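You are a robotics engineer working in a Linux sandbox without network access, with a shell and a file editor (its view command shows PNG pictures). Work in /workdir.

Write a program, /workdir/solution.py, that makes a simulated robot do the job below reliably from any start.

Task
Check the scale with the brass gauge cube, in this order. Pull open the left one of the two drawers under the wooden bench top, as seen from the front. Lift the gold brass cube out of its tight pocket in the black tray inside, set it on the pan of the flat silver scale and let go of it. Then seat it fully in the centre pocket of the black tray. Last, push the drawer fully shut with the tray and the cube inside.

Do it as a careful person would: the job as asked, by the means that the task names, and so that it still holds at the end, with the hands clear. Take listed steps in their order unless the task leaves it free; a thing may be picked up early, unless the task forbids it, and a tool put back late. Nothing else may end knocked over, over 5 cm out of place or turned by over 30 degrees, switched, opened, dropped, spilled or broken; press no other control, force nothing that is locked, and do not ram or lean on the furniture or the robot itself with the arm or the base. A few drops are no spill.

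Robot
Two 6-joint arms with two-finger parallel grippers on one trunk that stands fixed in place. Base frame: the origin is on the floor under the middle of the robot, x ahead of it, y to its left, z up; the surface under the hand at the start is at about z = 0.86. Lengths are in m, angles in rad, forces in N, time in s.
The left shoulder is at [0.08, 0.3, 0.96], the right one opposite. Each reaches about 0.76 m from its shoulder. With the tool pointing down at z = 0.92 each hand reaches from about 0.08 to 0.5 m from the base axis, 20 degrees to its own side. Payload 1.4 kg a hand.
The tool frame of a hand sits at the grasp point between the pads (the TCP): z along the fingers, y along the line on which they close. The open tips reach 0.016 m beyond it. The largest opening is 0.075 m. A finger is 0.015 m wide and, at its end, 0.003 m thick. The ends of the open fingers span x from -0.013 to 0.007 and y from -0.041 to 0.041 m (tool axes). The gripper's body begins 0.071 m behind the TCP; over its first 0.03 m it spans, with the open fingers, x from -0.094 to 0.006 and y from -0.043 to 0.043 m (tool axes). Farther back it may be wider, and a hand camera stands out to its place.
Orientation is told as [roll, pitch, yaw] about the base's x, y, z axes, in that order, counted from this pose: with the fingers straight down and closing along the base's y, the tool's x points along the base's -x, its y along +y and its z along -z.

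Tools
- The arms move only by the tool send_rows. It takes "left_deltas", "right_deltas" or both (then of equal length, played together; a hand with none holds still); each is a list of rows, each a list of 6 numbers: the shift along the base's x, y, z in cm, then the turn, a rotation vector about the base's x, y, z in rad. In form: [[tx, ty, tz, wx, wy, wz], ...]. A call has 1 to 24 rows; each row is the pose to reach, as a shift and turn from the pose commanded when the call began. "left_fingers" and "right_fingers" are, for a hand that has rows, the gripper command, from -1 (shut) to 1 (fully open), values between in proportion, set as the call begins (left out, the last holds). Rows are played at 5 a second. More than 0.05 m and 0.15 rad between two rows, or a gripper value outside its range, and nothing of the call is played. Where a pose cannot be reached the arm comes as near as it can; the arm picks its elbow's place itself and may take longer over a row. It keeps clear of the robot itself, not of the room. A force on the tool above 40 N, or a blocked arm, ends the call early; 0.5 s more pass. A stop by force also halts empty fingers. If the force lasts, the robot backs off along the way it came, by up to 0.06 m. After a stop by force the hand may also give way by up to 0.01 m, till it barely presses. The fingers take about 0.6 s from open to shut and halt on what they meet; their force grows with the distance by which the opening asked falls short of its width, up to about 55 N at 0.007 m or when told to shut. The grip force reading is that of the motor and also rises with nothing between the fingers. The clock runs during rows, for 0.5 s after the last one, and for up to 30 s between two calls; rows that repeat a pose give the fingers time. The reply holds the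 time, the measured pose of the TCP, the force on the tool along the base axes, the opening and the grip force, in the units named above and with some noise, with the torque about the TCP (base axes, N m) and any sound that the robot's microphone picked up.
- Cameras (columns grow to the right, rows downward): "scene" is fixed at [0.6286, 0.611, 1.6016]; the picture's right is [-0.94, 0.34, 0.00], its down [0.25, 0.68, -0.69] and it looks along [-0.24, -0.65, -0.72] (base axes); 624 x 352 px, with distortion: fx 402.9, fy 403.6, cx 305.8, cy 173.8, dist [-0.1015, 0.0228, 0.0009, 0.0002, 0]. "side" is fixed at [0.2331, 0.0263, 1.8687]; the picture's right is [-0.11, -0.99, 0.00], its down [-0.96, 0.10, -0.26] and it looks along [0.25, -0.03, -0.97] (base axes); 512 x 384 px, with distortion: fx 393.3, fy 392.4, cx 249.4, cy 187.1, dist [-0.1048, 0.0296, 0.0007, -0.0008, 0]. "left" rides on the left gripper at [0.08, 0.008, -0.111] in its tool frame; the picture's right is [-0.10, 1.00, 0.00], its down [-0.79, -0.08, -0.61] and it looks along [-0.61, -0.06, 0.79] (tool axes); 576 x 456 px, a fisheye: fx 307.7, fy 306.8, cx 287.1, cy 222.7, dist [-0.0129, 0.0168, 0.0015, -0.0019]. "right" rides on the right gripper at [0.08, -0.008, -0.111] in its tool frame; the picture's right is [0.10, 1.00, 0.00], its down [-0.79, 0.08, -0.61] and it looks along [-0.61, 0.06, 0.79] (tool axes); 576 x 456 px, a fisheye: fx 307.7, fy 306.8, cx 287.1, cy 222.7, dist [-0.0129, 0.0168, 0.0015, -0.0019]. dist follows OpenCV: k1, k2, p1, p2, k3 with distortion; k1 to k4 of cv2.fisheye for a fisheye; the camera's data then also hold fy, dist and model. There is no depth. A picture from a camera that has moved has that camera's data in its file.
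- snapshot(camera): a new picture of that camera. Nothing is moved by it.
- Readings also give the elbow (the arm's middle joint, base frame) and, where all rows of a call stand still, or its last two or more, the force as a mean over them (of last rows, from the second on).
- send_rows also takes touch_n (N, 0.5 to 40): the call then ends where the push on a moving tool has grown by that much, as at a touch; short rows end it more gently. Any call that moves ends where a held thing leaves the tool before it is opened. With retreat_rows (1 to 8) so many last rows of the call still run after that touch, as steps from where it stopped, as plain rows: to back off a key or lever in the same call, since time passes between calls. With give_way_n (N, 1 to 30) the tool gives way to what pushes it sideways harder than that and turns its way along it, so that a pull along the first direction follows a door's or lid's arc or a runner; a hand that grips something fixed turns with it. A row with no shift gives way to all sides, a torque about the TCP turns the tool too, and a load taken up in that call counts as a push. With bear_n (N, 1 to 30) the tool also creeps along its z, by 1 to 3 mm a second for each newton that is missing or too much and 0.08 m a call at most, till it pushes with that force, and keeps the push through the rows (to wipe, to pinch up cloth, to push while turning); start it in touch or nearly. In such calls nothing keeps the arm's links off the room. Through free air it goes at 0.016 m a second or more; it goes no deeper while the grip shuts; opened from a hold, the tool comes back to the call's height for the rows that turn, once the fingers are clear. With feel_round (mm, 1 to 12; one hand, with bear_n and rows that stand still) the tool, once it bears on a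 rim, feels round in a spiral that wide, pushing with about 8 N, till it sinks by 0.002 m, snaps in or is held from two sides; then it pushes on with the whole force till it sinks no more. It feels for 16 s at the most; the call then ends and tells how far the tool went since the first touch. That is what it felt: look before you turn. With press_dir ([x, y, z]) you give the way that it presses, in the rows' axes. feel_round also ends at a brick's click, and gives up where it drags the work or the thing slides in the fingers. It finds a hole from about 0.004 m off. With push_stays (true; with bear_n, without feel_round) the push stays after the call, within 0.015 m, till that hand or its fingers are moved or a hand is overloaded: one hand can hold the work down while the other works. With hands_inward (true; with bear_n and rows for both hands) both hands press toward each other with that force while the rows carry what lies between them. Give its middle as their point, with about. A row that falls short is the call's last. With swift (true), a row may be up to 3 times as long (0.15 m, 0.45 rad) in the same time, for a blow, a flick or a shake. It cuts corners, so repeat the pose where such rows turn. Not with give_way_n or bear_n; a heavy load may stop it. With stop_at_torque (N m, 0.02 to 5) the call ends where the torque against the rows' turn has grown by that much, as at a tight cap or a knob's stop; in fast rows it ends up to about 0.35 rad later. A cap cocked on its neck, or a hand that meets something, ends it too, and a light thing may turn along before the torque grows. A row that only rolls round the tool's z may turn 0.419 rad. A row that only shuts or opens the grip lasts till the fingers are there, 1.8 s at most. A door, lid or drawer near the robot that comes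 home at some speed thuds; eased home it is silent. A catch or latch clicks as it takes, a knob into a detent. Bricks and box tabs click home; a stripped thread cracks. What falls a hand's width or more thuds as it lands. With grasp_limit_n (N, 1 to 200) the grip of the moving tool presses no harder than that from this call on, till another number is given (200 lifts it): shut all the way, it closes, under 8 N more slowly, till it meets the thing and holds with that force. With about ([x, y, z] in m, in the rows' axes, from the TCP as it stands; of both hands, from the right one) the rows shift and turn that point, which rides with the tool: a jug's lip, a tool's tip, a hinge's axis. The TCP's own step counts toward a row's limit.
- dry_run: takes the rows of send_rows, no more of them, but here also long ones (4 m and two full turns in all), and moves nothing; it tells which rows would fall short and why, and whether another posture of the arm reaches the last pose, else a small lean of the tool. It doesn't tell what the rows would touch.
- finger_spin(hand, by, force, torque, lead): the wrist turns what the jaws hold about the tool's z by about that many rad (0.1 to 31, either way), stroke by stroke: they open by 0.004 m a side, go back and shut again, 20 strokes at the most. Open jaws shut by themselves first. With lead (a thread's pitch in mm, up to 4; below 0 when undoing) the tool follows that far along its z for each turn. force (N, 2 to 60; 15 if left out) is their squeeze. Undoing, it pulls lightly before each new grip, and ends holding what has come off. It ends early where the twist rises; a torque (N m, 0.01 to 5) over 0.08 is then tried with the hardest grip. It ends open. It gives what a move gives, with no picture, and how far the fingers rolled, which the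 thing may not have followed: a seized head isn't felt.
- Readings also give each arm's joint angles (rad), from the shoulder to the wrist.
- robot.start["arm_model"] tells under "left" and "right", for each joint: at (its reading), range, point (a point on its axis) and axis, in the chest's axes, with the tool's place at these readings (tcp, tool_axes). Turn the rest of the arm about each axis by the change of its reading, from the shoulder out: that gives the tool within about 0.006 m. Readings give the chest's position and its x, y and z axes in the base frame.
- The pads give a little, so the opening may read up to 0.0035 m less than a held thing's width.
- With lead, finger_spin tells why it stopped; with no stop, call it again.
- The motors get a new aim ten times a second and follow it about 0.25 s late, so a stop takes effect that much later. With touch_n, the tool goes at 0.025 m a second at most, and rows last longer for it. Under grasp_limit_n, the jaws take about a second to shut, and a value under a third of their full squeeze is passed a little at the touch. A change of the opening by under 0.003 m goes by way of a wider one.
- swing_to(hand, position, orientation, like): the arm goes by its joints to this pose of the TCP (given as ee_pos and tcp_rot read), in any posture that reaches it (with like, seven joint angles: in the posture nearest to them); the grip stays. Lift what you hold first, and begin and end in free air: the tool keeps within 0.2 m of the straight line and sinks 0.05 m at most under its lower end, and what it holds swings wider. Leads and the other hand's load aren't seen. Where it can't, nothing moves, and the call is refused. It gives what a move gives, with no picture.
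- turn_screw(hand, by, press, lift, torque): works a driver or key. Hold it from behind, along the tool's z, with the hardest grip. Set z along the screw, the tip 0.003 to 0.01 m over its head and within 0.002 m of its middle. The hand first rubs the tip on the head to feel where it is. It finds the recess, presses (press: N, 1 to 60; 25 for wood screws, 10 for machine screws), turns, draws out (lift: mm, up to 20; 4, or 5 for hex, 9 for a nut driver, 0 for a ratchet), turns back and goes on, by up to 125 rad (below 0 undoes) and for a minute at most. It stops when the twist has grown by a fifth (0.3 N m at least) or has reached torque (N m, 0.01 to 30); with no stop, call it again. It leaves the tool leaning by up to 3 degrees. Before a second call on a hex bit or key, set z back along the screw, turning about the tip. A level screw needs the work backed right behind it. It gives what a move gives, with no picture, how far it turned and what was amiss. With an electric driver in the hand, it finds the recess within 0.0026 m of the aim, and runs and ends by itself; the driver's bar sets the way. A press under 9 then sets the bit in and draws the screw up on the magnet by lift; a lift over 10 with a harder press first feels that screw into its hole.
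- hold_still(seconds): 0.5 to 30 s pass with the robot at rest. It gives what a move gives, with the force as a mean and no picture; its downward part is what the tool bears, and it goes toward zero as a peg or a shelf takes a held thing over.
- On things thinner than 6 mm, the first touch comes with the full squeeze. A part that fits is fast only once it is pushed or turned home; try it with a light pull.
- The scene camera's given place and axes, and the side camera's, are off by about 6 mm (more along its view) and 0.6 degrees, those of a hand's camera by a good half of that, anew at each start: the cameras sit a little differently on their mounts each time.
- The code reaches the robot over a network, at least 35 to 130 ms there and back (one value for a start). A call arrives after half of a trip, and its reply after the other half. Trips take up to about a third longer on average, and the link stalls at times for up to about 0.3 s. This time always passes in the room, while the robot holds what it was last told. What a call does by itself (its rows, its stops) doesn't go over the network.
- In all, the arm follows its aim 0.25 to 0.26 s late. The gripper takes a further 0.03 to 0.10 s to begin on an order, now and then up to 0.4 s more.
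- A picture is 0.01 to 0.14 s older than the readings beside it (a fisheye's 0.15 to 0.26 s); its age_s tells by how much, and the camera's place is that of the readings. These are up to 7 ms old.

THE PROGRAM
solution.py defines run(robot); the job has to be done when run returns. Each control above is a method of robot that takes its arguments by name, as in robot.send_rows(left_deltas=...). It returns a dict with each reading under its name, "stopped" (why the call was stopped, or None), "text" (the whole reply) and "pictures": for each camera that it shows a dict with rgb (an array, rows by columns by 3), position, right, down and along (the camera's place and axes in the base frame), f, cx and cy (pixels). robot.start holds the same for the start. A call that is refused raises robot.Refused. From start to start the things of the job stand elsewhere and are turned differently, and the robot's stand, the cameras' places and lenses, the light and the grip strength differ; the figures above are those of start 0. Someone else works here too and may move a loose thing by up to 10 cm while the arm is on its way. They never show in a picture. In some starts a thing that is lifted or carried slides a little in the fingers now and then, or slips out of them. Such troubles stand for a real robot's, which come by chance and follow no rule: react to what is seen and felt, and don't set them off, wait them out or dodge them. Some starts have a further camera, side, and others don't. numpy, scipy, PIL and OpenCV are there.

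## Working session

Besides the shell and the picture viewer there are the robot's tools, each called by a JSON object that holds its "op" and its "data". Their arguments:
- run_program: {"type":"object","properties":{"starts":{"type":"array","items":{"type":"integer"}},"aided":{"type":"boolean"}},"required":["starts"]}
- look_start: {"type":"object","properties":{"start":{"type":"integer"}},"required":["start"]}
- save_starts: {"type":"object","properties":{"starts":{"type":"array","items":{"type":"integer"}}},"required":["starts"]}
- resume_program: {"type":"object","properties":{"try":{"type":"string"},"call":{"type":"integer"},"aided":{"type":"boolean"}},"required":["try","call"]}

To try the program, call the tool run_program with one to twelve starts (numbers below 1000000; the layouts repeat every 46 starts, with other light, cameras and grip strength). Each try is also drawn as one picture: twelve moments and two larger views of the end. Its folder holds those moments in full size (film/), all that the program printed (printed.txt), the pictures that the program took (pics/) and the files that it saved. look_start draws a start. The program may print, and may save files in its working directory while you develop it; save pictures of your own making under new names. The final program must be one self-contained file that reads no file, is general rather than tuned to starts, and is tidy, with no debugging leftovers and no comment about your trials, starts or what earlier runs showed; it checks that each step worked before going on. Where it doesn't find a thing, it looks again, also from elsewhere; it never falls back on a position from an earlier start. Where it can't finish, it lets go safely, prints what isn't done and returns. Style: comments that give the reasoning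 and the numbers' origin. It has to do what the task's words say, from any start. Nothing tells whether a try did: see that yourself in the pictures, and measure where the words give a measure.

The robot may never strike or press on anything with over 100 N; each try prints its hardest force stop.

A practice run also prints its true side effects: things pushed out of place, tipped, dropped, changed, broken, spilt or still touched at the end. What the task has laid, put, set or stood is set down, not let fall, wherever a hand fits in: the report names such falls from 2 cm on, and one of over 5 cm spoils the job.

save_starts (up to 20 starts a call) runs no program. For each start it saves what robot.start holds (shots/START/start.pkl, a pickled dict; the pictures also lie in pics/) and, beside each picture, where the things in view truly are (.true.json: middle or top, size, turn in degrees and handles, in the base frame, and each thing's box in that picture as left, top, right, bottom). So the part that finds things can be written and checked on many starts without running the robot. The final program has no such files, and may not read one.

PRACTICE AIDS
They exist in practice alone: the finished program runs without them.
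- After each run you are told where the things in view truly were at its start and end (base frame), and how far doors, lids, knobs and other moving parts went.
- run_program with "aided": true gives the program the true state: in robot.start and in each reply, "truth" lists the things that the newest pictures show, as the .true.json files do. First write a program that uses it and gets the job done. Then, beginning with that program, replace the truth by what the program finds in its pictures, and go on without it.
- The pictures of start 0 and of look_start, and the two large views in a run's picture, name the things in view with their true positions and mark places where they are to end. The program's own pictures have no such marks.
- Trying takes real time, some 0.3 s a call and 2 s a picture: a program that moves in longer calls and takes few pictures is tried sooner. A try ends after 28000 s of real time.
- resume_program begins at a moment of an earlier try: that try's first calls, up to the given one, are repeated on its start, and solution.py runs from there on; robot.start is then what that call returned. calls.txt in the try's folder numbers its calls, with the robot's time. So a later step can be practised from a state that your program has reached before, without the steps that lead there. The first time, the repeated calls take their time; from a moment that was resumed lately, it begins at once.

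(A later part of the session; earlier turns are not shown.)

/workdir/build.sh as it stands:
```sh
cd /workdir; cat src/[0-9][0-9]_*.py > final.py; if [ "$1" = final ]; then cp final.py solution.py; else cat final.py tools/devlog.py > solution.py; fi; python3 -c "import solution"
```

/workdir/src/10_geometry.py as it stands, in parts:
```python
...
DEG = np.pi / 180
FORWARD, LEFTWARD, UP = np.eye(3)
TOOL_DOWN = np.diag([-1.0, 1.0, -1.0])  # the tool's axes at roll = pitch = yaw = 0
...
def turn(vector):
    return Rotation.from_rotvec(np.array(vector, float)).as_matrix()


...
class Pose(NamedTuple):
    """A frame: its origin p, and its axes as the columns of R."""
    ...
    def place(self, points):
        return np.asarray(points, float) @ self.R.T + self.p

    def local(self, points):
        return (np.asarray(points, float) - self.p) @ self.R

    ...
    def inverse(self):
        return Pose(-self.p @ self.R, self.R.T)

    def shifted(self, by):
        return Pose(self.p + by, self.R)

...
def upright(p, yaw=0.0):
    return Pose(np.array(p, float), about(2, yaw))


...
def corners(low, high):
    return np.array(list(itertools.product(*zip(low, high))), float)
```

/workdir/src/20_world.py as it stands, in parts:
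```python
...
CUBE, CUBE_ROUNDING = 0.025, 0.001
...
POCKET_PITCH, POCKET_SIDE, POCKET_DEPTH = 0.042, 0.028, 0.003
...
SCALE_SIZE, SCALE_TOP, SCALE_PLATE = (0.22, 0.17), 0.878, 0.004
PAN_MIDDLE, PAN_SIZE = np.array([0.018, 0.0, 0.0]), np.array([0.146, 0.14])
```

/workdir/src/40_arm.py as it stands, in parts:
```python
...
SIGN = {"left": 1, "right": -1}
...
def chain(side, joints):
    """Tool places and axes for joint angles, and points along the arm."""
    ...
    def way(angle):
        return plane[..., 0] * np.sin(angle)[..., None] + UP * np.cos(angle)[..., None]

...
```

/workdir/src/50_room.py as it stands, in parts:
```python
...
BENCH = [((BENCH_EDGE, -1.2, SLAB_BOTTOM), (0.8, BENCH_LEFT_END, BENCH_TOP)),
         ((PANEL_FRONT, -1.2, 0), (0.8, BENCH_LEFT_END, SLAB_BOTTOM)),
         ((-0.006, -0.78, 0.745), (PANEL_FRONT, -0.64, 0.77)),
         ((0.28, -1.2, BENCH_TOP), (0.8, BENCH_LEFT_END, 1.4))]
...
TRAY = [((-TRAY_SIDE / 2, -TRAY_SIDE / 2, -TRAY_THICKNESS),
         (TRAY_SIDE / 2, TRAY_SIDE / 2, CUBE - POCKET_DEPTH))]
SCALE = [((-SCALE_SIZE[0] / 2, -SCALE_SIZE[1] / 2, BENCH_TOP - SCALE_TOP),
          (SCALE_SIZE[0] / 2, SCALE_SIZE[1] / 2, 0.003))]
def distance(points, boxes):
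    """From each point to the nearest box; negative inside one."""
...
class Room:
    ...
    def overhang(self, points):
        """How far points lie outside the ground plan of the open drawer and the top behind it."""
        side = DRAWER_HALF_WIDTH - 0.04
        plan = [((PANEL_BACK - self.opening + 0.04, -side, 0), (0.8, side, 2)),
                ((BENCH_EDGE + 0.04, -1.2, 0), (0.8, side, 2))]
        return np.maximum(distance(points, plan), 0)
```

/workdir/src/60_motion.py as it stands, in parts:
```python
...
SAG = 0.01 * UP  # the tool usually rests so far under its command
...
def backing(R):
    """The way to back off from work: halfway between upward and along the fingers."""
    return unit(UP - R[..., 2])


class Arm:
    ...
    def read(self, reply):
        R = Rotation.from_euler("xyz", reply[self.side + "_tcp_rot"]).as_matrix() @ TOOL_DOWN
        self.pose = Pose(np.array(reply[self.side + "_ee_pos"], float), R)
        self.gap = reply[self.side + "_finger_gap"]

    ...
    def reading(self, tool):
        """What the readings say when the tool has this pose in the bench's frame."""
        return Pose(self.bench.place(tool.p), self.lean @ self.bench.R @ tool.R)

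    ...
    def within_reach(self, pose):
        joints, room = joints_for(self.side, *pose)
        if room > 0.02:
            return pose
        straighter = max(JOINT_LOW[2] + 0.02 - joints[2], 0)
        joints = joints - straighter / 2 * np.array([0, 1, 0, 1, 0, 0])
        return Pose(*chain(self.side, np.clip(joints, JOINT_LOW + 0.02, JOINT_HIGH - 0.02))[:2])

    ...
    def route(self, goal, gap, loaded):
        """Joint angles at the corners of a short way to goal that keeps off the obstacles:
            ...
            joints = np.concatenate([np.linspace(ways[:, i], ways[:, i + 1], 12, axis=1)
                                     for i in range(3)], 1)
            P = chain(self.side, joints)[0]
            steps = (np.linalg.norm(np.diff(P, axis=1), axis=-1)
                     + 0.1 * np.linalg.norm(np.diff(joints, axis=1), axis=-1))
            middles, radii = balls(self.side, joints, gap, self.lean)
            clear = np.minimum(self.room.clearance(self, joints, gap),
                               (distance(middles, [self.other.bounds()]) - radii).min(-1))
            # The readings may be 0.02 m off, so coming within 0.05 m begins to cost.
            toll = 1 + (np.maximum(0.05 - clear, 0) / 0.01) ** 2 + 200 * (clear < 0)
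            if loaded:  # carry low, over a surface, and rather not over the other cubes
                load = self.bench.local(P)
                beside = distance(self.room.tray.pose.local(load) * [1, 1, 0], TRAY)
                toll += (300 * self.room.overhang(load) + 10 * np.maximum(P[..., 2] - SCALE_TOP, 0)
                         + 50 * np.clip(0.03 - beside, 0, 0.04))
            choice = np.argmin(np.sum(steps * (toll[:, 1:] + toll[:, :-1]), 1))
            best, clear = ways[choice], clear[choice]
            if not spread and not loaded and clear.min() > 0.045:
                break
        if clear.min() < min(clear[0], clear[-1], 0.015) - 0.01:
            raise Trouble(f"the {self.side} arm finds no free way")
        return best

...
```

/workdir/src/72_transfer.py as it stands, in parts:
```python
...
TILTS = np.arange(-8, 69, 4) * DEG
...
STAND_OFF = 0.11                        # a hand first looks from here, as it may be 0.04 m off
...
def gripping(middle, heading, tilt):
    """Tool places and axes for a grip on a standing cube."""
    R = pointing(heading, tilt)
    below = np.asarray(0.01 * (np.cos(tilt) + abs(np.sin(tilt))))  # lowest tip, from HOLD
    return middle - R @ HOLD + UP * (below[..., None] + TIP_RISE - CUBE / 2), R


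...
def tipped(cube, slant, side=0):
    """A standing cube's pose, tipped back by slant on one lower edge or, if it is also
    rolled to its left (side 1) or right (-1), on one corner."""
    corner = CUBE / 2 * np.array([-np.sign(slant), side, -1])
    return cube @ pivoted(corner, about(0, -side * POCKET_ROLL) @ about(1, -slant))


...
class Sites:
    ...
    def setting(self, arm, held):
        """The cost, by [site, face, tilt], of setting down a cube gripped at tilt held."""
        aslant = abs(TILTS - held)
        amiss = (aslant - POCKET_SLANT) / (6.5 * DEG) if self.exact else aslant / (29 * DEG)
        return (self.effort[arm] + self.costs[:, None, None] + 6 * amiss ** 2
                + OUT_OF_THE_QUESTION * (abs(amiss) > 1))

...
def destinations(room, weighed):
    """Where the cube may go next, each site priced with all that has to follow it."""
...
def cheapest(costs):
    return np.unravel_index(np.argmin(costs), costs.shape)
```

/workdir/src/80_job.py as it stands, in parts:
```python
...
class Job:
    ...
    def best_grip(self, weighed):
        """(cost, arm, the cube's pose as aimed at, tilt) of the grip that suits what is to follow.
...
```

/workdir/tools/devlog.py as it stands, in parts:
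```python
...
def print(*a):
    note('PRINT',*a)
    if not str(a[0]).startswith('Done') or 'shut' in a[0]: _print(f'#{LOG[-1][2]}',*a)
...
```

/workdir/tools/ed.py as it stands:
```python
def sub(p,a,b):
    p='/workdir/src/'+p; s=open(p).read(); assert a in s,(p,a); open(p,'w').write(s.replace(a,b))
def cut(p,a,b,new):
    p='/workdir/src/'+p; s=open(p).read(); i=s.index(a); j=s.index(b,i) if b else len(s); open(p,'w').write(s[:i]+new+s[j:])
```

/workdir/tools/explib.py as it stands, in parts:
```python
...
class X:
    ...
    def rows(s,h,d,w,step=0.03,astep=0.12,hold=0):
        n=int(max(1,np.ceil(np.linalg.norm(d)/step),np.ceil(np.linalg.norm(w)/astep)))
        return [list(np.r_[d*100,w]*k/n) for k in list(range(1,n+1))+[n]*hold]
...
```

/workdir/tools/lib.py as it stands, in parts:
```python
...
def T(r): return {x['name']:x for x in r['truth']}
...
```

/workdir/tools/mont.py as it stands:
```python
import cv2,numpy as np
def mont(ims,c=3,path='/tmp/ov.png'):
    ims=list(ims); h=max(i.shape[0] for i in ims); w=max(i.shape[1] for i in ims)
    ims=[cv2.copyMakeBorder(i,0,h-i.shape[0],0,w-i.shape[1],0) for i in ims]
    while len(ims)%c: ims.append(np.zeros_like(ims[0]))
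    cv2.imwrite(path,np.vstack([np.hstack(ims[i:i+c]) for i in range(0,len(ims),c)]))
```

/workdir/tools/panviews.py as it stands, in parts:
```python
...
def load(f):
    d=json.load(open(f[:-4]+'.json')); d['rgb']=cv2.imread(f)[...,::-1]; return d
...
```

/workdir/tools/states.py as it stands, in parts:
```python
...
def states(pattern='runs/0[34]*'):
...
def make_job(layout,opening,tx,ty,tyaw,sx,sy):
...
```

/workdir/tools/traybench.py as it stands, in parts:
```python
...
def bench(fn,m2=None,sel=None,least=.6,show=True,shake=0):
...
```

```bash
cd /workdir && cat > tools/slips.py <<'EOF'
import glob,re,collections,sys
n=0; rows=[]
for f in sorted(glob.glob('/workdir/runs/*/log.txt')):
    run=f.split('/')[-2]
    if int(run[:3])<int(sys.argv[1]): continue
    L=open(f).read().split('\n'); n+=1
    for i,l in enumerate(L):
        if 'left the tool' in l and 'open_drawer' not in l and 'slide_drawer' not in l:
            tag=l.split()[3]; z=float(re.search(r'p=\[[^,]*,[^,]*, ([\d.]+)\]',l).group(1))
            row=re.search(r'n=(\d+).*in row (\d+)',l)
            land=next((re.search(r'TRUE cube rel \[([^\]]*)\]',m).group(1) for m in L[i:] if 'TRUE cube rel' in m),None)
            p=[float(x) for x in land.split()] if land else None
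            on=p is not None and max(abs(p[0]),abs(p[1]))<75 and p[2]>10
            rows.append((run,tag[:22],z,row and row.groups()[::-1],p,on))
print(n,'runs',len(rows),'slips',collections.Counter(r[1] for r in rows))
for r in rows:
    if r[5] and r[2]>0.775: print(r)
print('travel slips off the tray',[(r[0][9:],round(r[2],2)) for r in rows if r[1].startswith('travel') and not r[5]])
EOF
python3 tools/slips.py 20
```

```text
134 runs 53 slips Counter({'withdraw<pick': 21, 'pick': 11, 'travel<land<set_down': 7, 'travel<set_down': 3, 'settle<land<set_down': 3, 'travel<land<seat': 3, 'pick<once': 2, 'withdraw<pick<once': 2, 'withdraw<pick<_run': 1})
('022_start0', 'withdraw<pick<_run', 0.81, ('5', '5'), [5.7, 1.3, 14.0], True)
('023_start10', 'withdraw<pick', 0.9908, ('4', '4'), [-34.0, -47.0, 12.0], True)
('024_start15', 'travel<set_down', 0.9593, ('11', '14'), [30.7, 18.6, 15.0], True)
('024_start15', 'pick', 0.8056, ('3', '3'), [8.6, 7.1, 15.0], True)
('024_start16', 'withdraw<pick', 0.9815, ('5', '5'), [-46.0, 37.0, 12.0], True)
('025_start1', 'pick', 0.7896, ('3', '3'), [-43.0, -41.0, 12.0], True)
('027_start19', 'withdraw<pick', 0.7889, ('3', '5'), [-30.6, -32.5, 15.0], True)
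('027_start9', 'pick', 0.9463, ('3', '3'), [-31.8, -34.6, 12.0], True)
('028_start22', 'withdraw<pick', 0.8287, ('5', '5'), [-47.0, -46.0, 15.0], True)
('028_start22', 'withdraw<pick', 0.8169, ('5', '5'), [-5.0, -4.0, 15.0], True)
('038_start32', 'withdraw<pick', 0.9844, ('5', '5'), [-62.2, 11.3, 12.0], True)
('038_start33', 'withdraw<pick', 0.8092, ('5', '5'), [-46.0, -41.0, 14.0], True)
('039_start42', 'withdraw<pick', 0.8109, ('5', '5'), [-41.7, -43.1, 12.0], True)
('039_start44', 'pick', 0.7884, ('3', '3'), [8.5, -0.1, 15.0], True)
('040_start39', 'withdraw<pick', 0.8311, ('5', '5'), [-43.3, -38.8, 14.0], True)
('040_start44', 'withdraw<pick<once', 0.8234, ('5', '5'), [-0.6, -3.5, 14.0], True)
('040_start44', 'travel<land<seat', 0.8485, ('8', '12'), [-37.5, 0.1, 16.0], True)
('042_start35', 'withdraw<pick<once', 0.9755, ('5', '5'), [-46.0, 2.1, 12.0], True)
('043_start15', 'pick', 0.7805, ('3', '3'), [-40.3, -41.7, 14.0], True)
('043_start15', 'pick', 0.9423, ('3', '3'), [-35.4, -14.1, 12.0], True)
('043_start16', 'pick', 0.9435, ('3', '3'), [-56.0, 45.0, 12.0], True)
('050_start1025', 'withdraw<pick', 0.9633, ('3', '5'), [-60.0, -36.0, 12.0], True)
('050_start1025', 'travel<land<seat', 0.8552, ('14', '14'), [13.0, 51.0, 15.0], True)
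('050_start1032', 'withdraw<pick', 0.9795, ('4', '5'), [4.2, -36.8, 12.0], True)
('051_start1043', 'pick', 0.785, ('3', '3'), [-43.0, -41.0, 12.0], True)
('051_start1043', 'travel<land<set_down', 0.8541, ('9', '13'), [30.0, -20.0, 15.0], True)
('054_start1046', 'withdraw<pick', 0.8233, ('5', '5'), [-42.0, -49.0, 15.0], True)
('054_start1046', 'withdraw<pick', 0.8234, ('5', '5'), [-36.0, -47.0, 15.0], True)
('054_start1049', 'withdraw<pick', 0.8078, ('5', '5'), [-40.0, -42.0, 14.0], True)
travel slips off the tray [('1', 0.92), ('6', 0.86), ('19', 0.91), ('34', 0.87), ('35', 0.83), ('39', 0.91), ('39', 0.9), ('1022', 0.86), ('1033', 0.83)]
```

```bash
cd /workdir && cp solution.py solution_final_v14.py && cp -r src src_v14 && cat > solution.py <<'EOF'
def run(robot):
    s = robot.start
    print({k: s[k] for k in ("time_s", "stopped", "right_ee_pos", "right_tcp_rot", "right_ft_force", "right_finger_gap") if k in s})
    print([l for l in s["text"].split("\n") if not l.startswith(("left_", "right_", "chest", "time_s", "truth"))])
    print([(t["name"], t.get("centre"), t.get("now")) for t in s.get("truth", []) if "cube" in t["name"] or "left insp" in t["name"]])
EOF
```

```text
(no output)
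```

{"op": "resume_program", "data": {"try": "058_start1099", "call": 71, "aided": true}}

```text
start 1099: the program ran to its end; ended at 117 s after 0 calls; force stops 0; side effects: none; picture: runs/059_start1099/film.png
truly, at the start (base frame, m): left inspection bench drawer middle [0.819, 0.084, 0.737], slid to 0.0 (shut 0.0, open 0.445); parts scale pan top [0.768, -0.1, 0.878], turned -90.0 degrees; parts scale tare button middle [0.664, -0.155, 0.879], slid to -0.0 (shut 0.0, open 0.002); blue cube tray middle [0.74, 0.15, 0.865], turned -90.0 degrees; hand brush middle [0.68, -0.53, 0.899], turned -87.0 degrees; parts scale middle [0.75, -0.1, 0.869], turned -90.0 degrees
truly, at the end (base frame, m): left inspection bench drawer middle [0.453, 0.084, 0.737], slid to 0.3664 (shut 0.0, open 0.445); brass cube middle [0.553, 0.059, 0.719], turned -172.0 degrees; parts scale pan top [0.768, -0.1, 0.878], turned -90.0 degrees; black sample tray middle centre pocket top [0.506, -0.066, 0.715], turned -90.0 degrees; plastic cube middle [0.548, -0.024, 0.727], turned -90.0 degrees; steel cube middle [0.464, -0.024, 0.727], turned -90.0 degrees; blue cube tray middle [0.74, 0.15, 0.865], turned -90.0 degrees; black sample tray middle [0.506, -0.066, 0.712], turned -90.0 degrees; parts scale tare button middle [0.664, -0.155, 0.879], slid to -0.0 (shut 0.0, open 0.002); parts scale middle [0.75, -0.1, 0.869], turned -90.0 degrees
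truly, parts that move: left inspection bench drawer slides from 0 (shut) to 445 (open) mm: 0 at the start, 0 to 367 on the way, 366.4 at the end; parts scale tare button slides from 0 (shut) to 2 (open) mm: -0 at the start, -0 to -0 on the way, -0 at the end; press ram slides from 0 (shut) to 38 (open) mm: -0 at the start, -0 to -0 on the way, -0 at the end
{'time_s': 117.2, 'stopped': 'stopped in row 10 (right hand): the held thing left the tool; the commanded pose is now the measured one', 'right_ee_pos': [0.5498, 0.0643, 0.9067], 'right_tcp_rot': [-0.592, -0.773, 1.518], 'right_ft_force': [5.2, 4.0, -0.9], 'right_finger_gap': 0.0}
["right joints allow a turn about the tool's z of: [2.618, -1.396]", 'stopped in row 10 (right hand): the held thing left the tool; the commanded pose is now the measured one']
[('left inspection bench drawer', [0.453, 0.084, 0.737], 0.3664), ('blue cube tray', [0.74, 0.15, 0.865], None)]
```

{"op": "resume_program", "data": {"try": "058_start1099", "call": 126, "aided": true}}

```text
start 1099: the program ran to its end; ended at 194 s after 0 calls; force stops 0; side effects: none; picture: runs/060_start1099/film.png
truly, at the start (base frame, m): left inspection bench drawer middle [0.819, 0.084, 0.737], slid to 0.0 (shut 0.0, open 0.445); parts scale pan top [0.768, -0.1, 0.878], turned -90.0 degrees; parts scale tare button middle [0.664, -0.155, 0.879], slid to -0.0 (shut 0.0, open 0.002); blue cube tray middle [0.74, 0.15, 0.865], turned -90.0 degrees; hand brush middle [0.68, -0.53, 0.899], turned -87.0 degrees; parts scale middle [0.75, -0.1, 0.869], turned -90.0 degrees
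truly, at the end (base frame, m): left inspection bench drawer middle [0.453, 0.084, 0.737], slid to 0.3664 (shut 0.0, open 0.445); brass cube middle [0.554, 0.074, 0.719], turned -16.0 degrees; parts scale pan top [0.771, -0.099, 0.878], turned -90.0 degrees; black sample tray middle centre pocket top [0.506, -0.066, 0.715], turned -90.0 degrees; steel cube middle [0.464, -0.024, 0.727], turned -90.0 degrees; plastic cube middle [0.548, -0.024, 0.727], turned -90.0 degrees; black sample tray middle [0.506, -0.066, 0.712], turned -90.0 degrees; parts scale tare button middle [0.667, -0.154, 0.879], slid to -0.0 (shut 0.0, open 0.002); blue cube tray middle [0.74, 0.15, 0.865], turned -90.0 degrees; parts scale middle [0.753, -0.099, 0.869], turned -90.0 degrees
truly, parts that move: left inspection bench drawer slides from 0 (shut) to 445 (open) mm: 0 at the start, 0 to 366.4 on the way, 366.4 at the end; parts scale tare button slides from 0 (shut) to 2 (open) mm: -0 at the start, -0 to -0 on the way, -0 at the end; press ram slides from 0 (shut) to 38 (open) mm: -0 at the start, -0 to -0 on the way, -0 at the end
{'time_s': 193.9, 'stopped': None, 'right_ee_pos': [0.4613, 0.0544, 0.8132], 'right_tcp_rot': [-0.082, -0.843, 1.138], 'right_ft_force': [7.0, 5.2, -3.0], 'right_finger_gap': 0.0}
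["right joints allow a turn about the tool's z of: [2.443, -1.745]"]
[('left inspection bench drawer', [0.453, 0.084, 0.737], 0.3664), ('brass cube', [0.554, 0.074, 0.719], None), ('steel cube', [0.464, -0.024, 0.727], None), ('plastic cube', [0.548, -0.024, 0.727], None), ('blue cube tray', [0.74, 0.15, 0.865], None)]
```

```bash
cd /workdir && cp solution.py tools/probe.py && cp solution_final_v14.py solution.py && md5sum solution.py
```

```text
11f419c83a33d1b70861d3f904dc41cd  solution.py
```

```bash
cd /workdir && cat tools/states.py; python3 -c "
import pickle;s=pickle.load(open('/tmp/states.pkl','rb'));print(type(s),len(s));print(list(s.items())[0] if isinstance(s,dict) else s[0])"; ls runs/*/log.pkl 2>/dev/null | wc -l
```

```text
# states (bench, opening, tray, scale) gathered from dev logs
import re,glob,pickle,os
exec(open('/workdir/tools/lib.py').read())
def states(pattern='runs/0[34]*'):
    out=[]
    for d in sorted(glob.glob('/workdir/'+pattern)):
        if not os.path.exists(d+'/log.txt'): continue
        st=int(d.split('start')[-1].split('_')[0]); last=None
        for l in open(d+'/log.txt'):
            m=re.match(r'\s+survey opening ([\d.]+) true \S+ tray \(array\(\[\s*([-\d.]+)\s*,\s*([-\d.]+)\s*\]\), ([-\d]+)\) scale \[\s*([-\d.]+)\s+([-\d.]+)\s*\]',l)
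            if m: last=tuple(map(float,m.groups()))
        if last: out.append((os.path.basename(d),st%46,last))
    return out
class Fake:
    Refused=Exception
    def __init__(s,start): s.start=start
_S={}
def make_job(layout,opening,tx,ty,tyaw,sx,sy):
    if layout not in _S:
        s=pickle.load(open(f'/workdir/shots/{layout}/start.pkl','rb'))
        tr=json.load(open(glob.glob(f'/workdir/shots/{layout}/pics/*scene.true.json')[0]))
        _S[layout]=(s,tr)
    s,tr=_S[layout]
    tr=tr if isinstance(tr,list) else tr.get('things',tr)
    d=[x for x in tr if x['name']=='left inspection bench drawer'][0]
    h=np.array(d['handles'][0] if not isinstance(d['handles'][0],dict) else d['handles'][0]['centre'],float); a=np.array(d['axis'],float)
    job=Job(Fake(s)); B=upright([h[0],h[1],0],np.arctan2(-a[1],-a[0]))
    for arm in job.arms: arm.bench=B; arm.aim=arm.pose=arm.rest
    job.room.opening=opening; job.room.tray.put(upright([tx/1000,ty/1000,0],tyaw*DEG)); job.room.scale.put(upright([sx/1000,sy/1000,0],0))
    return job
<class 'list'> 51
('038_start13', 13, (0.416, -198.4, -149.2, 0.0, 129.8, -185.2))
114
```

```bash
cd /workdir && cat tools/lib.py | head -30; cat > tools/carry.py <<'EOF'
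import sys,os
exec(open('/workdir/tools/lib.py').read())
res=[]
for d in sorted(sum([glob.glob('/workdir/runs/'+p+'*') for p in sys.argv[1:]],[])):
    if not os.path.exists(d+'/log.pkl'): continue
    run=os.path.basename(d); L=load(run)
    if 'truth' not in L[0][-1]: continue
    dr=T(L[0][-1])['left inspection bench drawer']
    h=np.array(dr['handles'][0] if not isinstance(dr['handles'][0],dict) else dr['handles'][0]['centre'],float); a=np.array(dr['axis'],float)
    B=upright([h[0],h[1],0],np.arctan2(-a[1],-a[0]))
    def pose(r,sd): return Pose(np.array(r[sd+'_ee_pos']),Rotation.from_euler('xyz',r[sd+'_tcp_rot']).as_matrix()@TOOL_DOWN)
    last=None; held=None
    for tag,sd,n,kw,r in L[1:]:
        if r.get('pictures') and 'left_ee_pos' not in r:
            c=T(r).get('brass cube')
            if c and last and sd in SIGN: held=pose(last,sd).inverse()@upright(c['centre'],c['yaw']*DEG)
            continue
        if (tag.startswith('travel<land') or tag.startswith('travel<set_down')) and held:
            p0,p1=pose(last,sd),pose(r,sd); rows=np.vstack([np.zeros(6),kw[sd+'_deltas']])
            rows=np.vstack([np.linspace(a,b,4,endpoint=False) for a,b in zip(rows,rows[1:])])
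            e=(p1.p-p0.p-np.array(kw[sd+'_deltas'][-1][:3])/100) if not r['stopped'] else -0.01*UP
            best=(9,)
            for i,w in enumerate(rows):
                P=Pose(p0.p+w[:3]/100+e*min(1,i/12),turn(w[3:])@p0.R)@held
                pts=B.local(P.place(np.array(list(itertools.product(*[np.linspace(-1,1,3)*CUBE/2]*3)))))
                best=min(best,(distance(pts,BENCH[:1]).min(),i//4+1))
            res.append((round(best[0]*1000),run,n,tag[:20],'row',best[1],(r['stopped'] or '')[:18]))
        if 'left_ee_pos' in r: last=r
res.sort(); print(len(res),np.percentile([x[0] for x in res],[0,5,10,25,50]))
for x in res[:14]: print(x)
print([x for x in res if x[-1]])
EOF
ls runs/*/log.pkl | cut -c6-8 | uniq -c | tr '\n' ' '; python3 tools/carry.py 03 04 05
```

```text
import sys,glob,pickle; sys.path.insert(0,'/workdir/tools')
exec(''.join(open(f).read() for f in sorted(glob.glob('/workdir/src/[0-9][0-9]_*.py'))))
from mont import mont
np.set_printoptions(precision=4,suppress=True,linewidth=200)
def load(run): return pickle.load(open(f'/workdir/runs/{run}/log.pkl','rb'))
def pics(run): return [(t,s,p,R,list(r['pictures'].values())[0],r) for t,s,p,R,r in load(run) if r.get('pictures')]
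def big(v,k=2,gamma=0.6,mask=True):
    im=cv2.resize(v.rgb[...,::-1],None,fx=k,fy=k,interpolation=cv2.INTER_CUBIC); im=(np.clip(im/255.,0,1)**gamma*255).astype('uint8').copy()
    if mask:
        m=cv2.resize(v.free,None,fx=k,fy=k,interpolation=cv2.INTER_NEAREST).astype('uint8'); cv2.drawContours(im,cv2.findContours(m,cv2.RETR_LIST,cv2.CHAIN_APPROX_NONE)[0],-1,(255,0,255),1)
    return im
def dots(im,v,P,col=(0,255,0),k=2,r=1):
    for p in v.project(P).reshape(-1,2):
        if p[0]>-900: cv2.circle(im,tuple(((p*k+(k-1)/2)*16).astype(int)),int(r*16),col,-1,cv2.LINE_AA,4)
def wire(im,v,pose,lo,hi,col=(0,255,0),k=2):
    C=corners(lo,hi)
    for i in range(8):
        for j in range(i):
            if bin(i^j).count('1')==1:
                uv=v.project(pose.place(np.linspace(C[i],C[j],40)))
                for p,q in zip(uv,uv[1:]):
                    if p[0]>-900 and q[0]>-900: cv2.line(im,tuple(((p*k+(k-1)/2)*16).astype(int)),tuple(((q*k+(k-1)/2)*16).astype(int)),col,1,cv2.LINE_AA,4)
def T(r): return {x['name']:x for x in r['truth']}
def unplain(x):
    if isinstance(x,(tuple,list)):
        if len(x)==3 and isinstance(x[0],str) and x[0]=='Pose': return Pose(x[1],x[2])
        return [unplain(y) for y in x]
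    return x
def fits(run): return unplain(pickle.load(open(f'/workdir/runs/{run}/fits.pkl','rb')))
def snaps(run):
      1 004       1 005       1 006       1 007       4 008       6 009       3 010       1 011       2 012       2 013       4 014       1 016       1 017       1 018       1 019       1 020       1 021       5 023       6 024       7 025       6 027       5 028       1 029       1 030       1 031       1 032       1 033       1 034       1 035       1 036       1 037       7 038       8 039       8 043       3 045       7 050       4 051       7 054 141 [ 5. 18. 24. 37. 53.]
(5, '038_start13', 77, 'travel<land<set_down', 'row', 8, '')
(5, '043_start7', 39, 'travel<land<set_down', 'row', 19, '')
(10, '039_start35', 38, 'travel<land<set_down', 'row', 13, '')
(13, '038_start22', 73, 'travel<land<set_down', 'row', 13, '')
(13, '039_start42', 57, 'travel<land<set_down', 'row', 12, '')
(13, '050_start1028', 53, 'travel<land<set_down', 'row', 13, '')
(14, '038_start31', 75, 'travel<land<set_down', 'row', 13, '')
(18, '043_start15', 71, 'travel<land<set_down', 'row', 10, '')
(18, '045_start1019', 67, 'travel<land<set_down', 'row', 20, '')
(18, '050_start1027', 57, 'travel<land<set_down', 'row', 12, '')
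(20, '051_start1036', 44, 'travel<land<set_down', 'row', 11, '')
(22, '038_start30', 79, 'travel<land<set_down', 'row', 9, '')
(23, '050_start1030', 43, 'travel<land<set_down', 'row', 17, '')
(24, '039_start34', 108, 'travel<land<set_down', 'row', 8, 'stopped in row 20 ')
[(24, '039_start34', 108, 'travel<land<set_down', 'row', 8, 'stopped in row 20 '), (29, '039_start35', 78, 'travel<land<set_down', 'row', 11, 'stopped in row 18 ')]
```

```bash
cd /workdir && cat > /tmp/t_route.py <<'EOF'
import sys,json
exec(open('/workdir/tools/states.py').read())
S=pickle.load(open('/tmp/states.pkl','rb')); out=[]; fails=0; lens=[]; over=[]
for name,lay,st in S[::2]:
    job=make_job(lay,*st); room=job.room
    for weighed in (False,True):
        room.cube=(room.tray.pose@upright([-0.042,-0.042,CUBE/2-POCKET_DEPTH])) if not weighed else room.scale.pose@upright(PAN_MIDDLE+[-0.035,0,CUBE/2])
        cost,arm,aim,tilt=job.best_grip(weighed)
        if cost>1000: continue
        g=Pose(*gripping(aim.p,aim.yaw,tilt)); held=g.inverse()@aim
        onward=destinations(room,weighed); costs=[s.setting(job.arms.index(arm),tilt) for s in onward]
        c=np.argmin([x.min() for x in costs]); site,face,t2=cheapest(costs[c])
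        place=tipped(upright(onward[c].cubes[site].p,onward[c].headings[site,face]),TILTS[t2]-tilt); e=place@held.inverse()
        for k in range(3):
            arm.pose=arm.reading(g.shifted(0.028*UP+0.045*backing(g.R))); arm.aim=arm.within_reach(arm.pose.shifted(SAG))
            try: way=arm.route(arm.reading(e.shifted(STAND_OFF*backing(e.R))),0.025,True)
            except Trouble as t: fails+=1; print(name,weighed,t); continue
            P,R,_=chain(arm.side,np.vstack([np.linspace(a,b,60) for a,b in zip(way,way[1:])]))
            pts=arm.bench.local((P-SAG)[:,None]+held.place(corners([-CUBE/2]*3,[CUBE/2]*3))@np.swapaxes(R,1,2))
            out.append(min(distance(pts,BENCH[:1]).min(),distance(room.scale.pose.local(pts),SCALE).min())); lens.append(P[:,2].max())
            over.append(room.overhang(pts.mean(1)).max())
        arm.aim=arm.pose=arm.rest
print(len(out),'fails',fails,'clear mm',np.percentile(out,[0,5,10,25,50])*1000,'top z',np.percentile(lens,[50,90,100]),'overhang',np.percentile(over,[50,90,100]))
EOF
python3 /tmp/t_route.py
python3 - <<'EOF'
exec(open('/workdir/tools/ed.py').read())
sub('60_motion.py','''            # The readings may be 0.02 m off, so coming within 0.05 m begins to cost.
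            toll = 1 + (np.maximum(0.05 - clear, 0) / 0.01) ** 2 + 200 * (clear < 0)
            if loaded:  # carry low, over a surface, and rather not over the other cubes
                load = self.bench.local(P)
                beside = distance(self.room.tray.pose.local(load) * [1, 1, 0], TRAY)
                toll += (300 * self.room.overhang(load) + 10 * np.maximum(P[..., 2] - SCALE_TOP, 0)
                         + 50 * np.clip(0.03 - beside, 0, 0.04))
''','''            toll = 1.0
            if loaded:  # carry low, over a surface, and rather not over the other cubes
                load = self.bench.local(P - SAG - CUBE / 2 * UP)  # it hangs below the fingertips
                clear = np.minimum(clear, distance(load, BENCH[:1]) - CUBE * np.sqrt(3) / 2)
                beside = distance(self.room.tray.pose.local(load) * [1, 1, 0], TRAY)
                toll += (300 * self.room.overhang(load) + 10 * np.maximum(P[..., 2] - SCALE_TOP, 0)
                         + 50 * np.clip(0.03 - beside, 0, 0.04))
            # The readings may be 0.02 m off, so coming within 0.05 m begins to cost.
            toll += (np.maximum(0.05 - clear, 0) / 0.01) ** 2 + 200 * (clear < 0)
''')
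EOF
python3 /tmp/t_route.py
```

```text
156 fails 0 clear mm [15.9251 19.3566 20.3799 22.7164 25.3266] top z [0.9815 1.0103 1.0107] overhang [0.     0.     0.0084]
156 fails 0 clear mm [27.6793 30.607  31.9841 35.8391 41.3803] top z [0.9815 1.0103 1.0107] overhang [0.     0.     0.0084]
```

```bash
cd /workdir && sh build.sh
```

```text
(no output)
```

{"op": "run_program", "data": {"starts": [1099,1069,1078,1068,1077], "aided": true}}

```text
start 1099: the program ran to its end; ended at 169 s after 98 calls; force stops 0; side effects: none; picture: runs/061_start1099/film.png
truly, at the start (base frame, m): left inspection bench drawer middle [0.819, 0.084, 0.737], slid to 0.0 (shut 0.0, open 0.445); parts scale pan top [0.768, -0.1, 0.878], turned -90.0 degrees; parts scale tare button middle [0.664, -0.155, 0.879], slid to -0.0 (shut 0.0, open 0.002); blue cube tray middle [0.74, 0.15, 0.865], turned -90.0 degrees; hand brush middle [0.68, -0.53, 0.899], turned -87.0 degrees; parts scale middle [0.75, -0.1, 0.869], turned -90.0 degrees
truly, at the end (base frame, m): left inspection bench drawer middle [0.386, 0.084, 0.737], slid to 0.433 (shut 0.0, open 0.445); brass cube middle [0.659, -0.011, 0.719], turned 180.0 degrees; parts scale pan top [0.768, -0.1, 0.878], turned -90.0 degrees; black sample tray middle centre pocket top [0.422, -0.066, 0.715], turned -85.0 degrees
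truly, parts that move: left inspection bench drawer slides from 0 (shut) to 445 (open) mm: 0 at the start, 0 to 433 on the way, 433 at the end; parts scale tare button slides from 0 (shut) to 2 (open) mm: -0 at the start, -0 to -0 on the way, -0 at the end; press ram slides from 0 (shut) to 38 (open) mm: -0 at the start, -0 to -0 on the way, -0 at the end
#44 Setback: the cube has slipped out of the fingers.
#63 Setback: the cube has slipped out of the fingers.
#79 Setback: no grip on the cube is within reach.
#81 Setback: no grip on the cube is within reach.
#83 Setback: no grip on the cube is within reach.
#85 Setback: no grip on the cube is within reach.
#87 Setback: no grip on the cube is within reach.
#89 Setback: no grip on the cube is within reach.
#91 Setback: no grip on the cube is within reach.
#93 Setback: no grip on the cube is within reach.
#95 Setback: no grip on the cube is within reach.
#97 Setback: no grip on the cube is within reach.
#97 Not done, since no grip on the cube is within reach: set the cube on the scale; seat the cube in the centre pocket; shut the drawer.

start 1069: the program ran to its end; ended at 335 s after 216 calls; force stops 0; side effects: none; picture: runs/061_start1069/film.png
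truly, at the start (base frame, m): left inspection bench drawer middle [0.819, 0.184, 0.737], slid to 0.0 (shut 0.0, open 0.445); parts scale pan top [0.768, 0.0, 0.878], turned -90.0 degrees; hand brush middle [0.68, -0.43, 0.899], turned -87.0 degrees; parts scale tare button middle [0.664, -0.055, 0.879], slid to -0.0 (shut 0.0, open 0.002)
truly, at the end (base frame, m): left inspection bench drawer middle [0.819, 0.184, 0.737], slid to -0.0 (shut 0.0, open 0.445); brass cube middle [0.901, 0.043, 0.727], turned -91.0 degrees; parts scale pan top [0.768, 0.0, 0.878], turned -90.0 degrees
truly, parts that move: left inspection bench drawer slides from 0 (shut) to 445 (open) mm: 0 at the start, 0 to 426.6 on the way, -0 at the end; parts scale tare button slides from 0 (shut) to 2 (open) mm: -0 at the start, -0 to -0 on the way, -0 at the end; press ram slides from 0 (shut) to 38 (open) mm: -0 at the start, -0 to -0 on the way, -0 at the end; press lever turns from 0 (shut) to 90 (open) degrees: -0 at the start, -0 to -0 on the way, -0 at the end
#215 Done: shut the drawer.

start 1078: the program ran to its end; ended at 204 s after 130 calls; force stops 0; side effects: none; picture: runs/061_start1078/film.png
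truly, at the start (base frame, m): left inspection bench drawer middle [0.851, -0.237, 0.737], slid to 0.0 (shut 0.0, open 0.445); parts scale pan top [0.684, -0.331, 0.878], turned -135.0 degrees; hand brush middle [0.318, -0.573, 0.899], turned -132.0 degrees; right inspection bench drawer middle [0.35, -0.738, 0.737], slid to 0.0 (shut 0.0, open 0.445); inspection card middle [0.537, -0.707, 0.86], turned -131.0 degrees; parts scale tare button middle [0.572, -0.296, 0.879], slid to -0.0 (shut 0.0, open 0.002); microfibre cloth middle [0.131, -0.883, 0.863]
truly, at the end (base frame, m): left inspection bench drawer middle [0.851, -0.237, 0.737], slid to -0.0 (shut 0.0, open 0.445); parts scale pan top [0.684, -0.331, 0.878], turned -135.0 degrees; hand brush middle [0.318, -0.573, 0.899], turned -132.0 degrees; parts scale tare button middle [0.572, -0.296, 0.879], slid to -0.0 (shut 0.0, open 0.002)
truly, parts that move: left inspection bench drawer slides from 0 (shut) to 445 (open) mm: 0 at the start, 0 to 401.1 on the way, -0 at the end; right inspection bench drawer slides from 0 (shut) to 445 (open) mm: 0 at the start, 0 to 0 on the way, 0 at the end; parts scale tare button slides from 0 (shut) to 2 (open) mm: -0 at the start, -0 to -0 on the way, -0 at the end; press ram slides from 0 (shut) to 38 (open) mm: -0 at the start, -0 to -0 on the way, -0 at the end; press lever turns from 0 (shut) to 90 (open) degrees: -0 at the start, -0 to -0 on the way, -0 at the end
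#129 Done: shut the drawer.

start 1068: the program ran to its end; ended at 231 s after 145 calls; force stops 0; side effects: none; picture: runs/061_start1068/film.png
truly, at the start (base frame, m): left inspection bench drawer middle [0.819, 0.084, 0.737], slid to 0.0 (shut 0.0, open 0.445); parts scale pan top [0.768, -0.1, 0.878], turned -90.0 degrees; parts scale tare button middle [0.664, -0.155, 0.879], slid to -0.0 (shut 0.0, open 0.002); blue cube tray middle [0.74, 0.15, 0.865], turned -90.0 degrees; hand brush middle [0.68, -0.53, 0.899], turned -87.0 degrees; parts scale middle [0.75, -0.1, 0.869], turned -90.0 degrees
truly, at the end (base frame, m): left inspection bench drawer middle [0.819, 0.084, 0.737], slid to -0.0 (shut 0.0, open 0.445); parts scale pan top [0.768, -0.1, 0.878], turned -90.0 degrees
truly, parts that move: left inspection bench drawer slides from 0 (shut) to 445 (open) mm: 0 at the start, 0 to 320.5 on the way, -0 at the end; parts scale tare button slides from 0 (shut) to 2 (open) mm: -0 at the start, -0 to -0 on the way, -0 at the end; press ram slides from 0 (shut) to 38 (open) mm: -0 at the start, -0 to -0 on the way, -0 at the end; press lever turns from 0 (shut) to 90 (open) degrees: -0 at the start, -0 to -0 on the way, -0 at the end; right inspection bench drawer slides from 0 (shut) to 445 (open) mm: 0 at the start, 0 to 0 on the way, 0 at the end
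#17 Setback: the fingers missed the handle.
#144 Done: shut the drawer.

start 1077: the program ran to its end; ended at 290 s after 187 calls; force stops 0; side effects: none; picture: runs/061_start1077/film.png
truly, at the start (base frame, m): left inspection bench drawer middle [0.819, -0.016, 0.737], slid to 0.0 (shut 0.0, open 0.445); parts scale pan top [0.768, -0.2, 0.878], turned -90.0 degrees; parts scale tare button middle [0.664, -0.255, 0.879], slid to -0.0 (shut 0.0, open 0.002)
truly, at the end (base frame, m): left inspection bench drawer middle [0.819, -0.016, 0.737], slid to -0.0 (shut 0.0, open 0.445); parts scale pan top [0.768, -0.2, 0.878], turned -90.0 degrees
truly, parts that move: left inspection bench drawer slides from 0 (shut) to 445 (open) mm: 0 at the start, 0 to 382.3 on the way, -0 at the end; parts scale tare button slides from 0 (shut) to 2 (open) mm: -0 at the start, -0 to -0 on the way, -0 at the end; press ram slides from 0 (shut) to 38 (open) mm: -0 at the start, -0 to -0 on the way, -0 at the end; press lever turns from 0 (shut) to 90 (open) degrees: -0 at the start, -0 to -0 on the way, -0 at the end; right inspection bench drawer slides from 0 (shut) to 445 (open) mm: 0 at the start, 0 to 0 on the way, 0 at the end
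#43 Setback: the scale is not where it was.
#143 Setback: the tray is not where it was.
#149 Setback: the tray is not where it was.
#155 Setback: the tray is not where it was.
#161 Setback: the tray is not where it was.
#165 Setback: the tray is not where it was.
#171 Setback: the tray is not where it was.
#186 Done: shut the drawer.
```

```bash
cd /workdir && awk '/^#38 /,/^#79 /' runs/061_start1099/log.txt | grep -v "lift<pick" | cut -c1-210 | head -70
```

```text
#38 t=69.5 r withdraw<pick n=5 d=[-2.2 -0.1 44.9] p=[0.4656, -0.1036, 0.8108] F=[-2.0, -1.5, -4.9] gap=0.0245/36.1  
#39 snap right pick TRUE cube rel [-41. -42.  82.] yaw 1.0 tilt 1
#40 t=73.7 r travel<land<set_down n=12 d=[-76.6 127.4  15.4] p=[0.3934, 0.0261, 0.8383] F=[-2.3, -2.0, -1.4] gap=0.0245/35.8  
#41 snap right take_bearings<land<set_down TRUE cube rel [-113.   84.  109.] yaw -11.0 tilt 1
   bearings drift [-2.8  7.3  3.7] lean [ 0.1 -0.9  3.5]  held [-114.    81.7  109.3] yaw -10.3 lean [-1.3 -3.3]
#42 t=76.7 r settle<land<set_down n=6 d=[ -2.7  11.6 -54.7] p=[0.3916, 0.0357, 0.7847] F=[-1.7, -2.7, 0.7] gap=0.0245/36.5  
#43 snap right take_bearings<land<set_down TRUE cube rel [-115.   93.   56.] yaw -10.0 tilt 1
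   bearings drift [0. 0. 0.] lean [ 0.1 -0.9  3.5] LOW held [-116.1   92.    55.5] yaw -9.9 lean [-0.3 -2.3]
#44 t=79.4 r settle<land<set_down n=3 d=[ -0.7   2.7 -25.9] p=[0.3931, 0.0418, 0.7648] F=[-1.4, -1.9, -0.3] gap=0.0004/16.3 stopped in row 3 (right hand): the held thing left the tool; the commanded pose is now
PRINT Setback: the cube has slipped out of the fingers.
#45 t=81.8 r travel<face<survey n=7 d=[-21.  -73.3 132.9] p=[0.3748, -0.028, 0.8963] F=[0.1, 1.0, -1.1] gap=0.0751/0.2  
#46 snap right survey<find_missing TRUE cube rel [-112.   96.    4.] yaw -10.0 tilt 0
   spot [-111.9   96.5    3.8] yaw -11.1 lean [-0.4 -0.5]
   survey opening 0.371 true 0.3653 tray (array([-116.2, -153.6]), -1) scale [ 126.5 -183.9] ['err [-1. -8. -1.] yaw 0.0 lean [ 0.9 -1.7  3.5]']
   grip cost 10.6 right heading 78 shift [0. 0.] tilt 44 opening 0.371
#47 t=85.3 r travel<pick n=5 d=[ 18.3  21.1 -61.1] p=[0.3931, -0.0059, 0.8448] F=[-0.2, 1.4, 2.5] gap=0.0457/0.0  
#48 snap right take_bearings<pick TRUE cube rel [-112.   96.    4.] yaw -10.0 tilt 0
   bearings drift [0. 0. 0.] lean [ 0.9 -1.7  3.5] LOW 
   spot [-109.6  100.1    5.7] yaw -10.1 lean [-0.8 -1.1]
#49 t=87.7 r settle<pick n=6 d=[  3.3  18.3 -51.2] p=[0.3937, 0.0076, 0.7892] F=[-4.4, -3.2, 2.3] gap=0.0457/0.1  
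#50 snap right take_bearings<pick TRUE cube rel [-112.   96.    4.] yaw -10.0 tilt 0
   bearings drift [0. 0. 0.] lean [ 0.9 -1.7  3.5] LOW 
   spot [-113.1  103.     6. ] yaw -9.4 lean [-0.9 -1.3]
#51 t=89.8 r settle<pick n=4 d=[  1.2  19.6 -28.9] p=[0.3943, 0.0273, 0.7608] F=[-2.2, -2.5, 1.6] gap=0.0457/0.1  
#52 snap right take_bearings<pick TRUE cube rel [-112.   96.    4.] yaw -10.0 tilt 0
   bearings drift [0. 0. 0.] lean [ 0.9 -1.7  3.5] LOW 
   spot [-114.6  103.6    6.7] yaw -11.0 lean [-0.3 -1.6]
#53 t=91.7 r settle<pick n=3 d=[  0.9   9.8 -22.9] p=[0.3973, 0.0375, 0.7391] F=[-2.8, -3.4, 4.1] gap=0.0457/0.1  
#54 snap right take_bearings<pick TRUE cube rel [-112.   96.    4.] yaw -10.0 tilt 0
   bearings drift [0. 0. 0.] lean [ 0.9 -1.7  3.5] LOW 
   spot [-115.7  102.7    7.8] yaw -10.1 lean [-0.5  0.1]
#55 t=95.4 r grip<pick n=8 d=[0. 0. 0.] p=[0.3984, 0.0383, 0.7395] F=[-3.0, -3.1, 2.4] gap=0.0246/36.7  
#60 t=100.9 r pick n=3 d=[ 0.  0. 20.] p=[0.402, 0.0405, 0.768] F=[1.9, 1.1, -5.0] gap=0.0246/36.8  
#61 t=102.6 r withdraw<pick n=5 d=[ -3.7 -17.3  41.4] p=[0.3998, 0.0277, 0.8131] F=[3.3, 2.9, -3.8] gap=0.0246/36.2  
#62 snap right pick TRUE cube rel [-109.   87.   77.] yaw -11.0 tilt 1
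   in hand [ 7.  -0.1 15.6] tilt 40.0 change [-1.6 -3.   2. ] [ 0.  -4.5  0. ] 
#63 t=108.4 r travel<land<set_down n=20 d=[ 256.6 -155.7  183.7] p=[0.6576, -0.0924, 1.0068] F=[3.6, 0.4, 1.3] gap=0.0002/0.0 stopped in row 20 (right hand): the held thing left the tool; the commanded pose is 
PRINT Setback: the cube has slipped out of the fingers.
#64 t=110.1 r travel<face<survey n=5 d=[-124.9   -6.     7.5] p=[0.5317, -0.0954, 1.003] F=[-3.5, -1.8, -3.6] gap=0.0749/0.1  
#65 snap right survey<find_missing TRUE cube rel [240.9  34.1   4. ] yaw 37.0 tilt 90
   spot None
   survey opening 0.371 true 0.3653 tray (array([-116.2, -153.6]), -1) scale [ 130.1 -189.2] ['err [-7. -8. -2.] yaw 0.0 lean [-1.3 -1.4  2.4]']
#66 t=112.6 r travel<face<survey n=4 d=[   3.9    0.4 -141. ] p=[0.5349, -0.0938, 0.8765] F=[-0.3, -0.8, 0.3] gap=0.0749/0.2  
#67 snap right survey<find_missing TRUE cube rel [240.9  34.1   4. ] yaw 37.0 tilt 90
   spot [222.2  61.    0.6] yaw 44.0 lean [-1.3 -0.6]
   survey opening 0.371 true 0.3653 tray (array([-116.2, -153.6]), -1) scale [ 130.1 -189.2] ['err [-7. -8. -2.] yaw 0.0 lean [-1.3 -1.4  2.4]']
   grip cost 1934.1 left heading -23 shift [0. 0.] tilt 68 opening 0.371
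   grip cost 1934.1 left heading -23 shift [0. 0.] tilt 68 opening 0.371
   grip cost 1304.8 right heading 27 shift [0. 0.] tilt 68 opening 0.443
   grip cost 4025.0 right heading 19 shift [0. 0.] tilt 68 opening 0.321
   grip cost 12277.4 right heading 19 shift [0. 0.] tilt 68 opening 0.271
#68 t=117.9 r travel<slide_drawer<make_room n=12 d=[ -54.6 -145.5  -38.5] p=[0.48, -0.2415, 0.8354] F=[-5.4, -0.5, 0.7] gap=0.0749/0.0  
#69 t=119.8 r settle<slide_drawer<make_room n=6 d=[  1.9  -2.  -58.6] p=[0.485, -0.2415, 0.7794] F=[-0.9, -0.3, 2.6] gap=0.0749/0.1  
#70 t=120.6 r settle<slide_drawer<make_room n=1 d=[-3.1 -2.  -2.6] p=[0.4787, -0.243, 0.7706] F=[2.8, 0.7, 0.0] gap=0.0749/0.1  
#71 t=121.5 r settle<slide_drawer<make_room n=1 d=[ 3.2 -0.5  6.2] p=[0.4775, -0.2438, 0.7723] F=[-3.0, -0.3, -1.4] gap=0.0749/0.2  
#72 t=126.5 r grip<slide_drawer<make_room n=8 d=[0. 0. 0.] p=[0.4802, -0.2498, 0.773] F=[2.9, -2.0, 0.7] gap=0.0042/27.8  
#73 t=128.0 r haul<slide_drawer<make_room n=4 d=[-72.   0.   0.] p=[0.4375, -0.2495, 0.773] F=[8.2, -2.0, -1.3] gap=0.0042/27.4  
#74 t=129.1 r haul<slide_drawer<make_room n=2 d=[-29.3  -0.3   0. ] p=[0.4086, -0.2493, 0.7728] F=[8.2, -2.1, -1.3] gap=0.004/29.0  
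#75 t=129.9 r haul<slide_drawer<make_room n=1 d=[18.2 -0.7  0. ] p=[0.4094, -0.2497, 0.7724] F=[-5.7, -3.3, 0.0] gap=0.0041/29.3  
#76 t=132.2 r grip<slide_drawer<make_room n=4 d=[0. 0. 0.] p=[0.3998, -0.2487, 0.7765] F=[-0.5, -1.4, -0.2] gap=0.0751/0.0  
#77 t=133.4 r slide_drawer<make_room<pick n=3 d=[ 0.  0. 60.] p=[0.3968, -0.2479, 0.8314] F=[-0.9, -0.2, -2.1] gap=0.0751/0.0  
#78 t=135.6 r travel<face<survey n=6 d=[  2.  185.7  49.4] p=[0.4006, -0.06, 0.8897] F=[-0.4, -1.2, 0.5] gap=0.0751/0.1  
#79 snap right survey<find_missing<make_room TRUE cube rel [240.9  34.1   4. ] yaw -5.0 tilt 90
```

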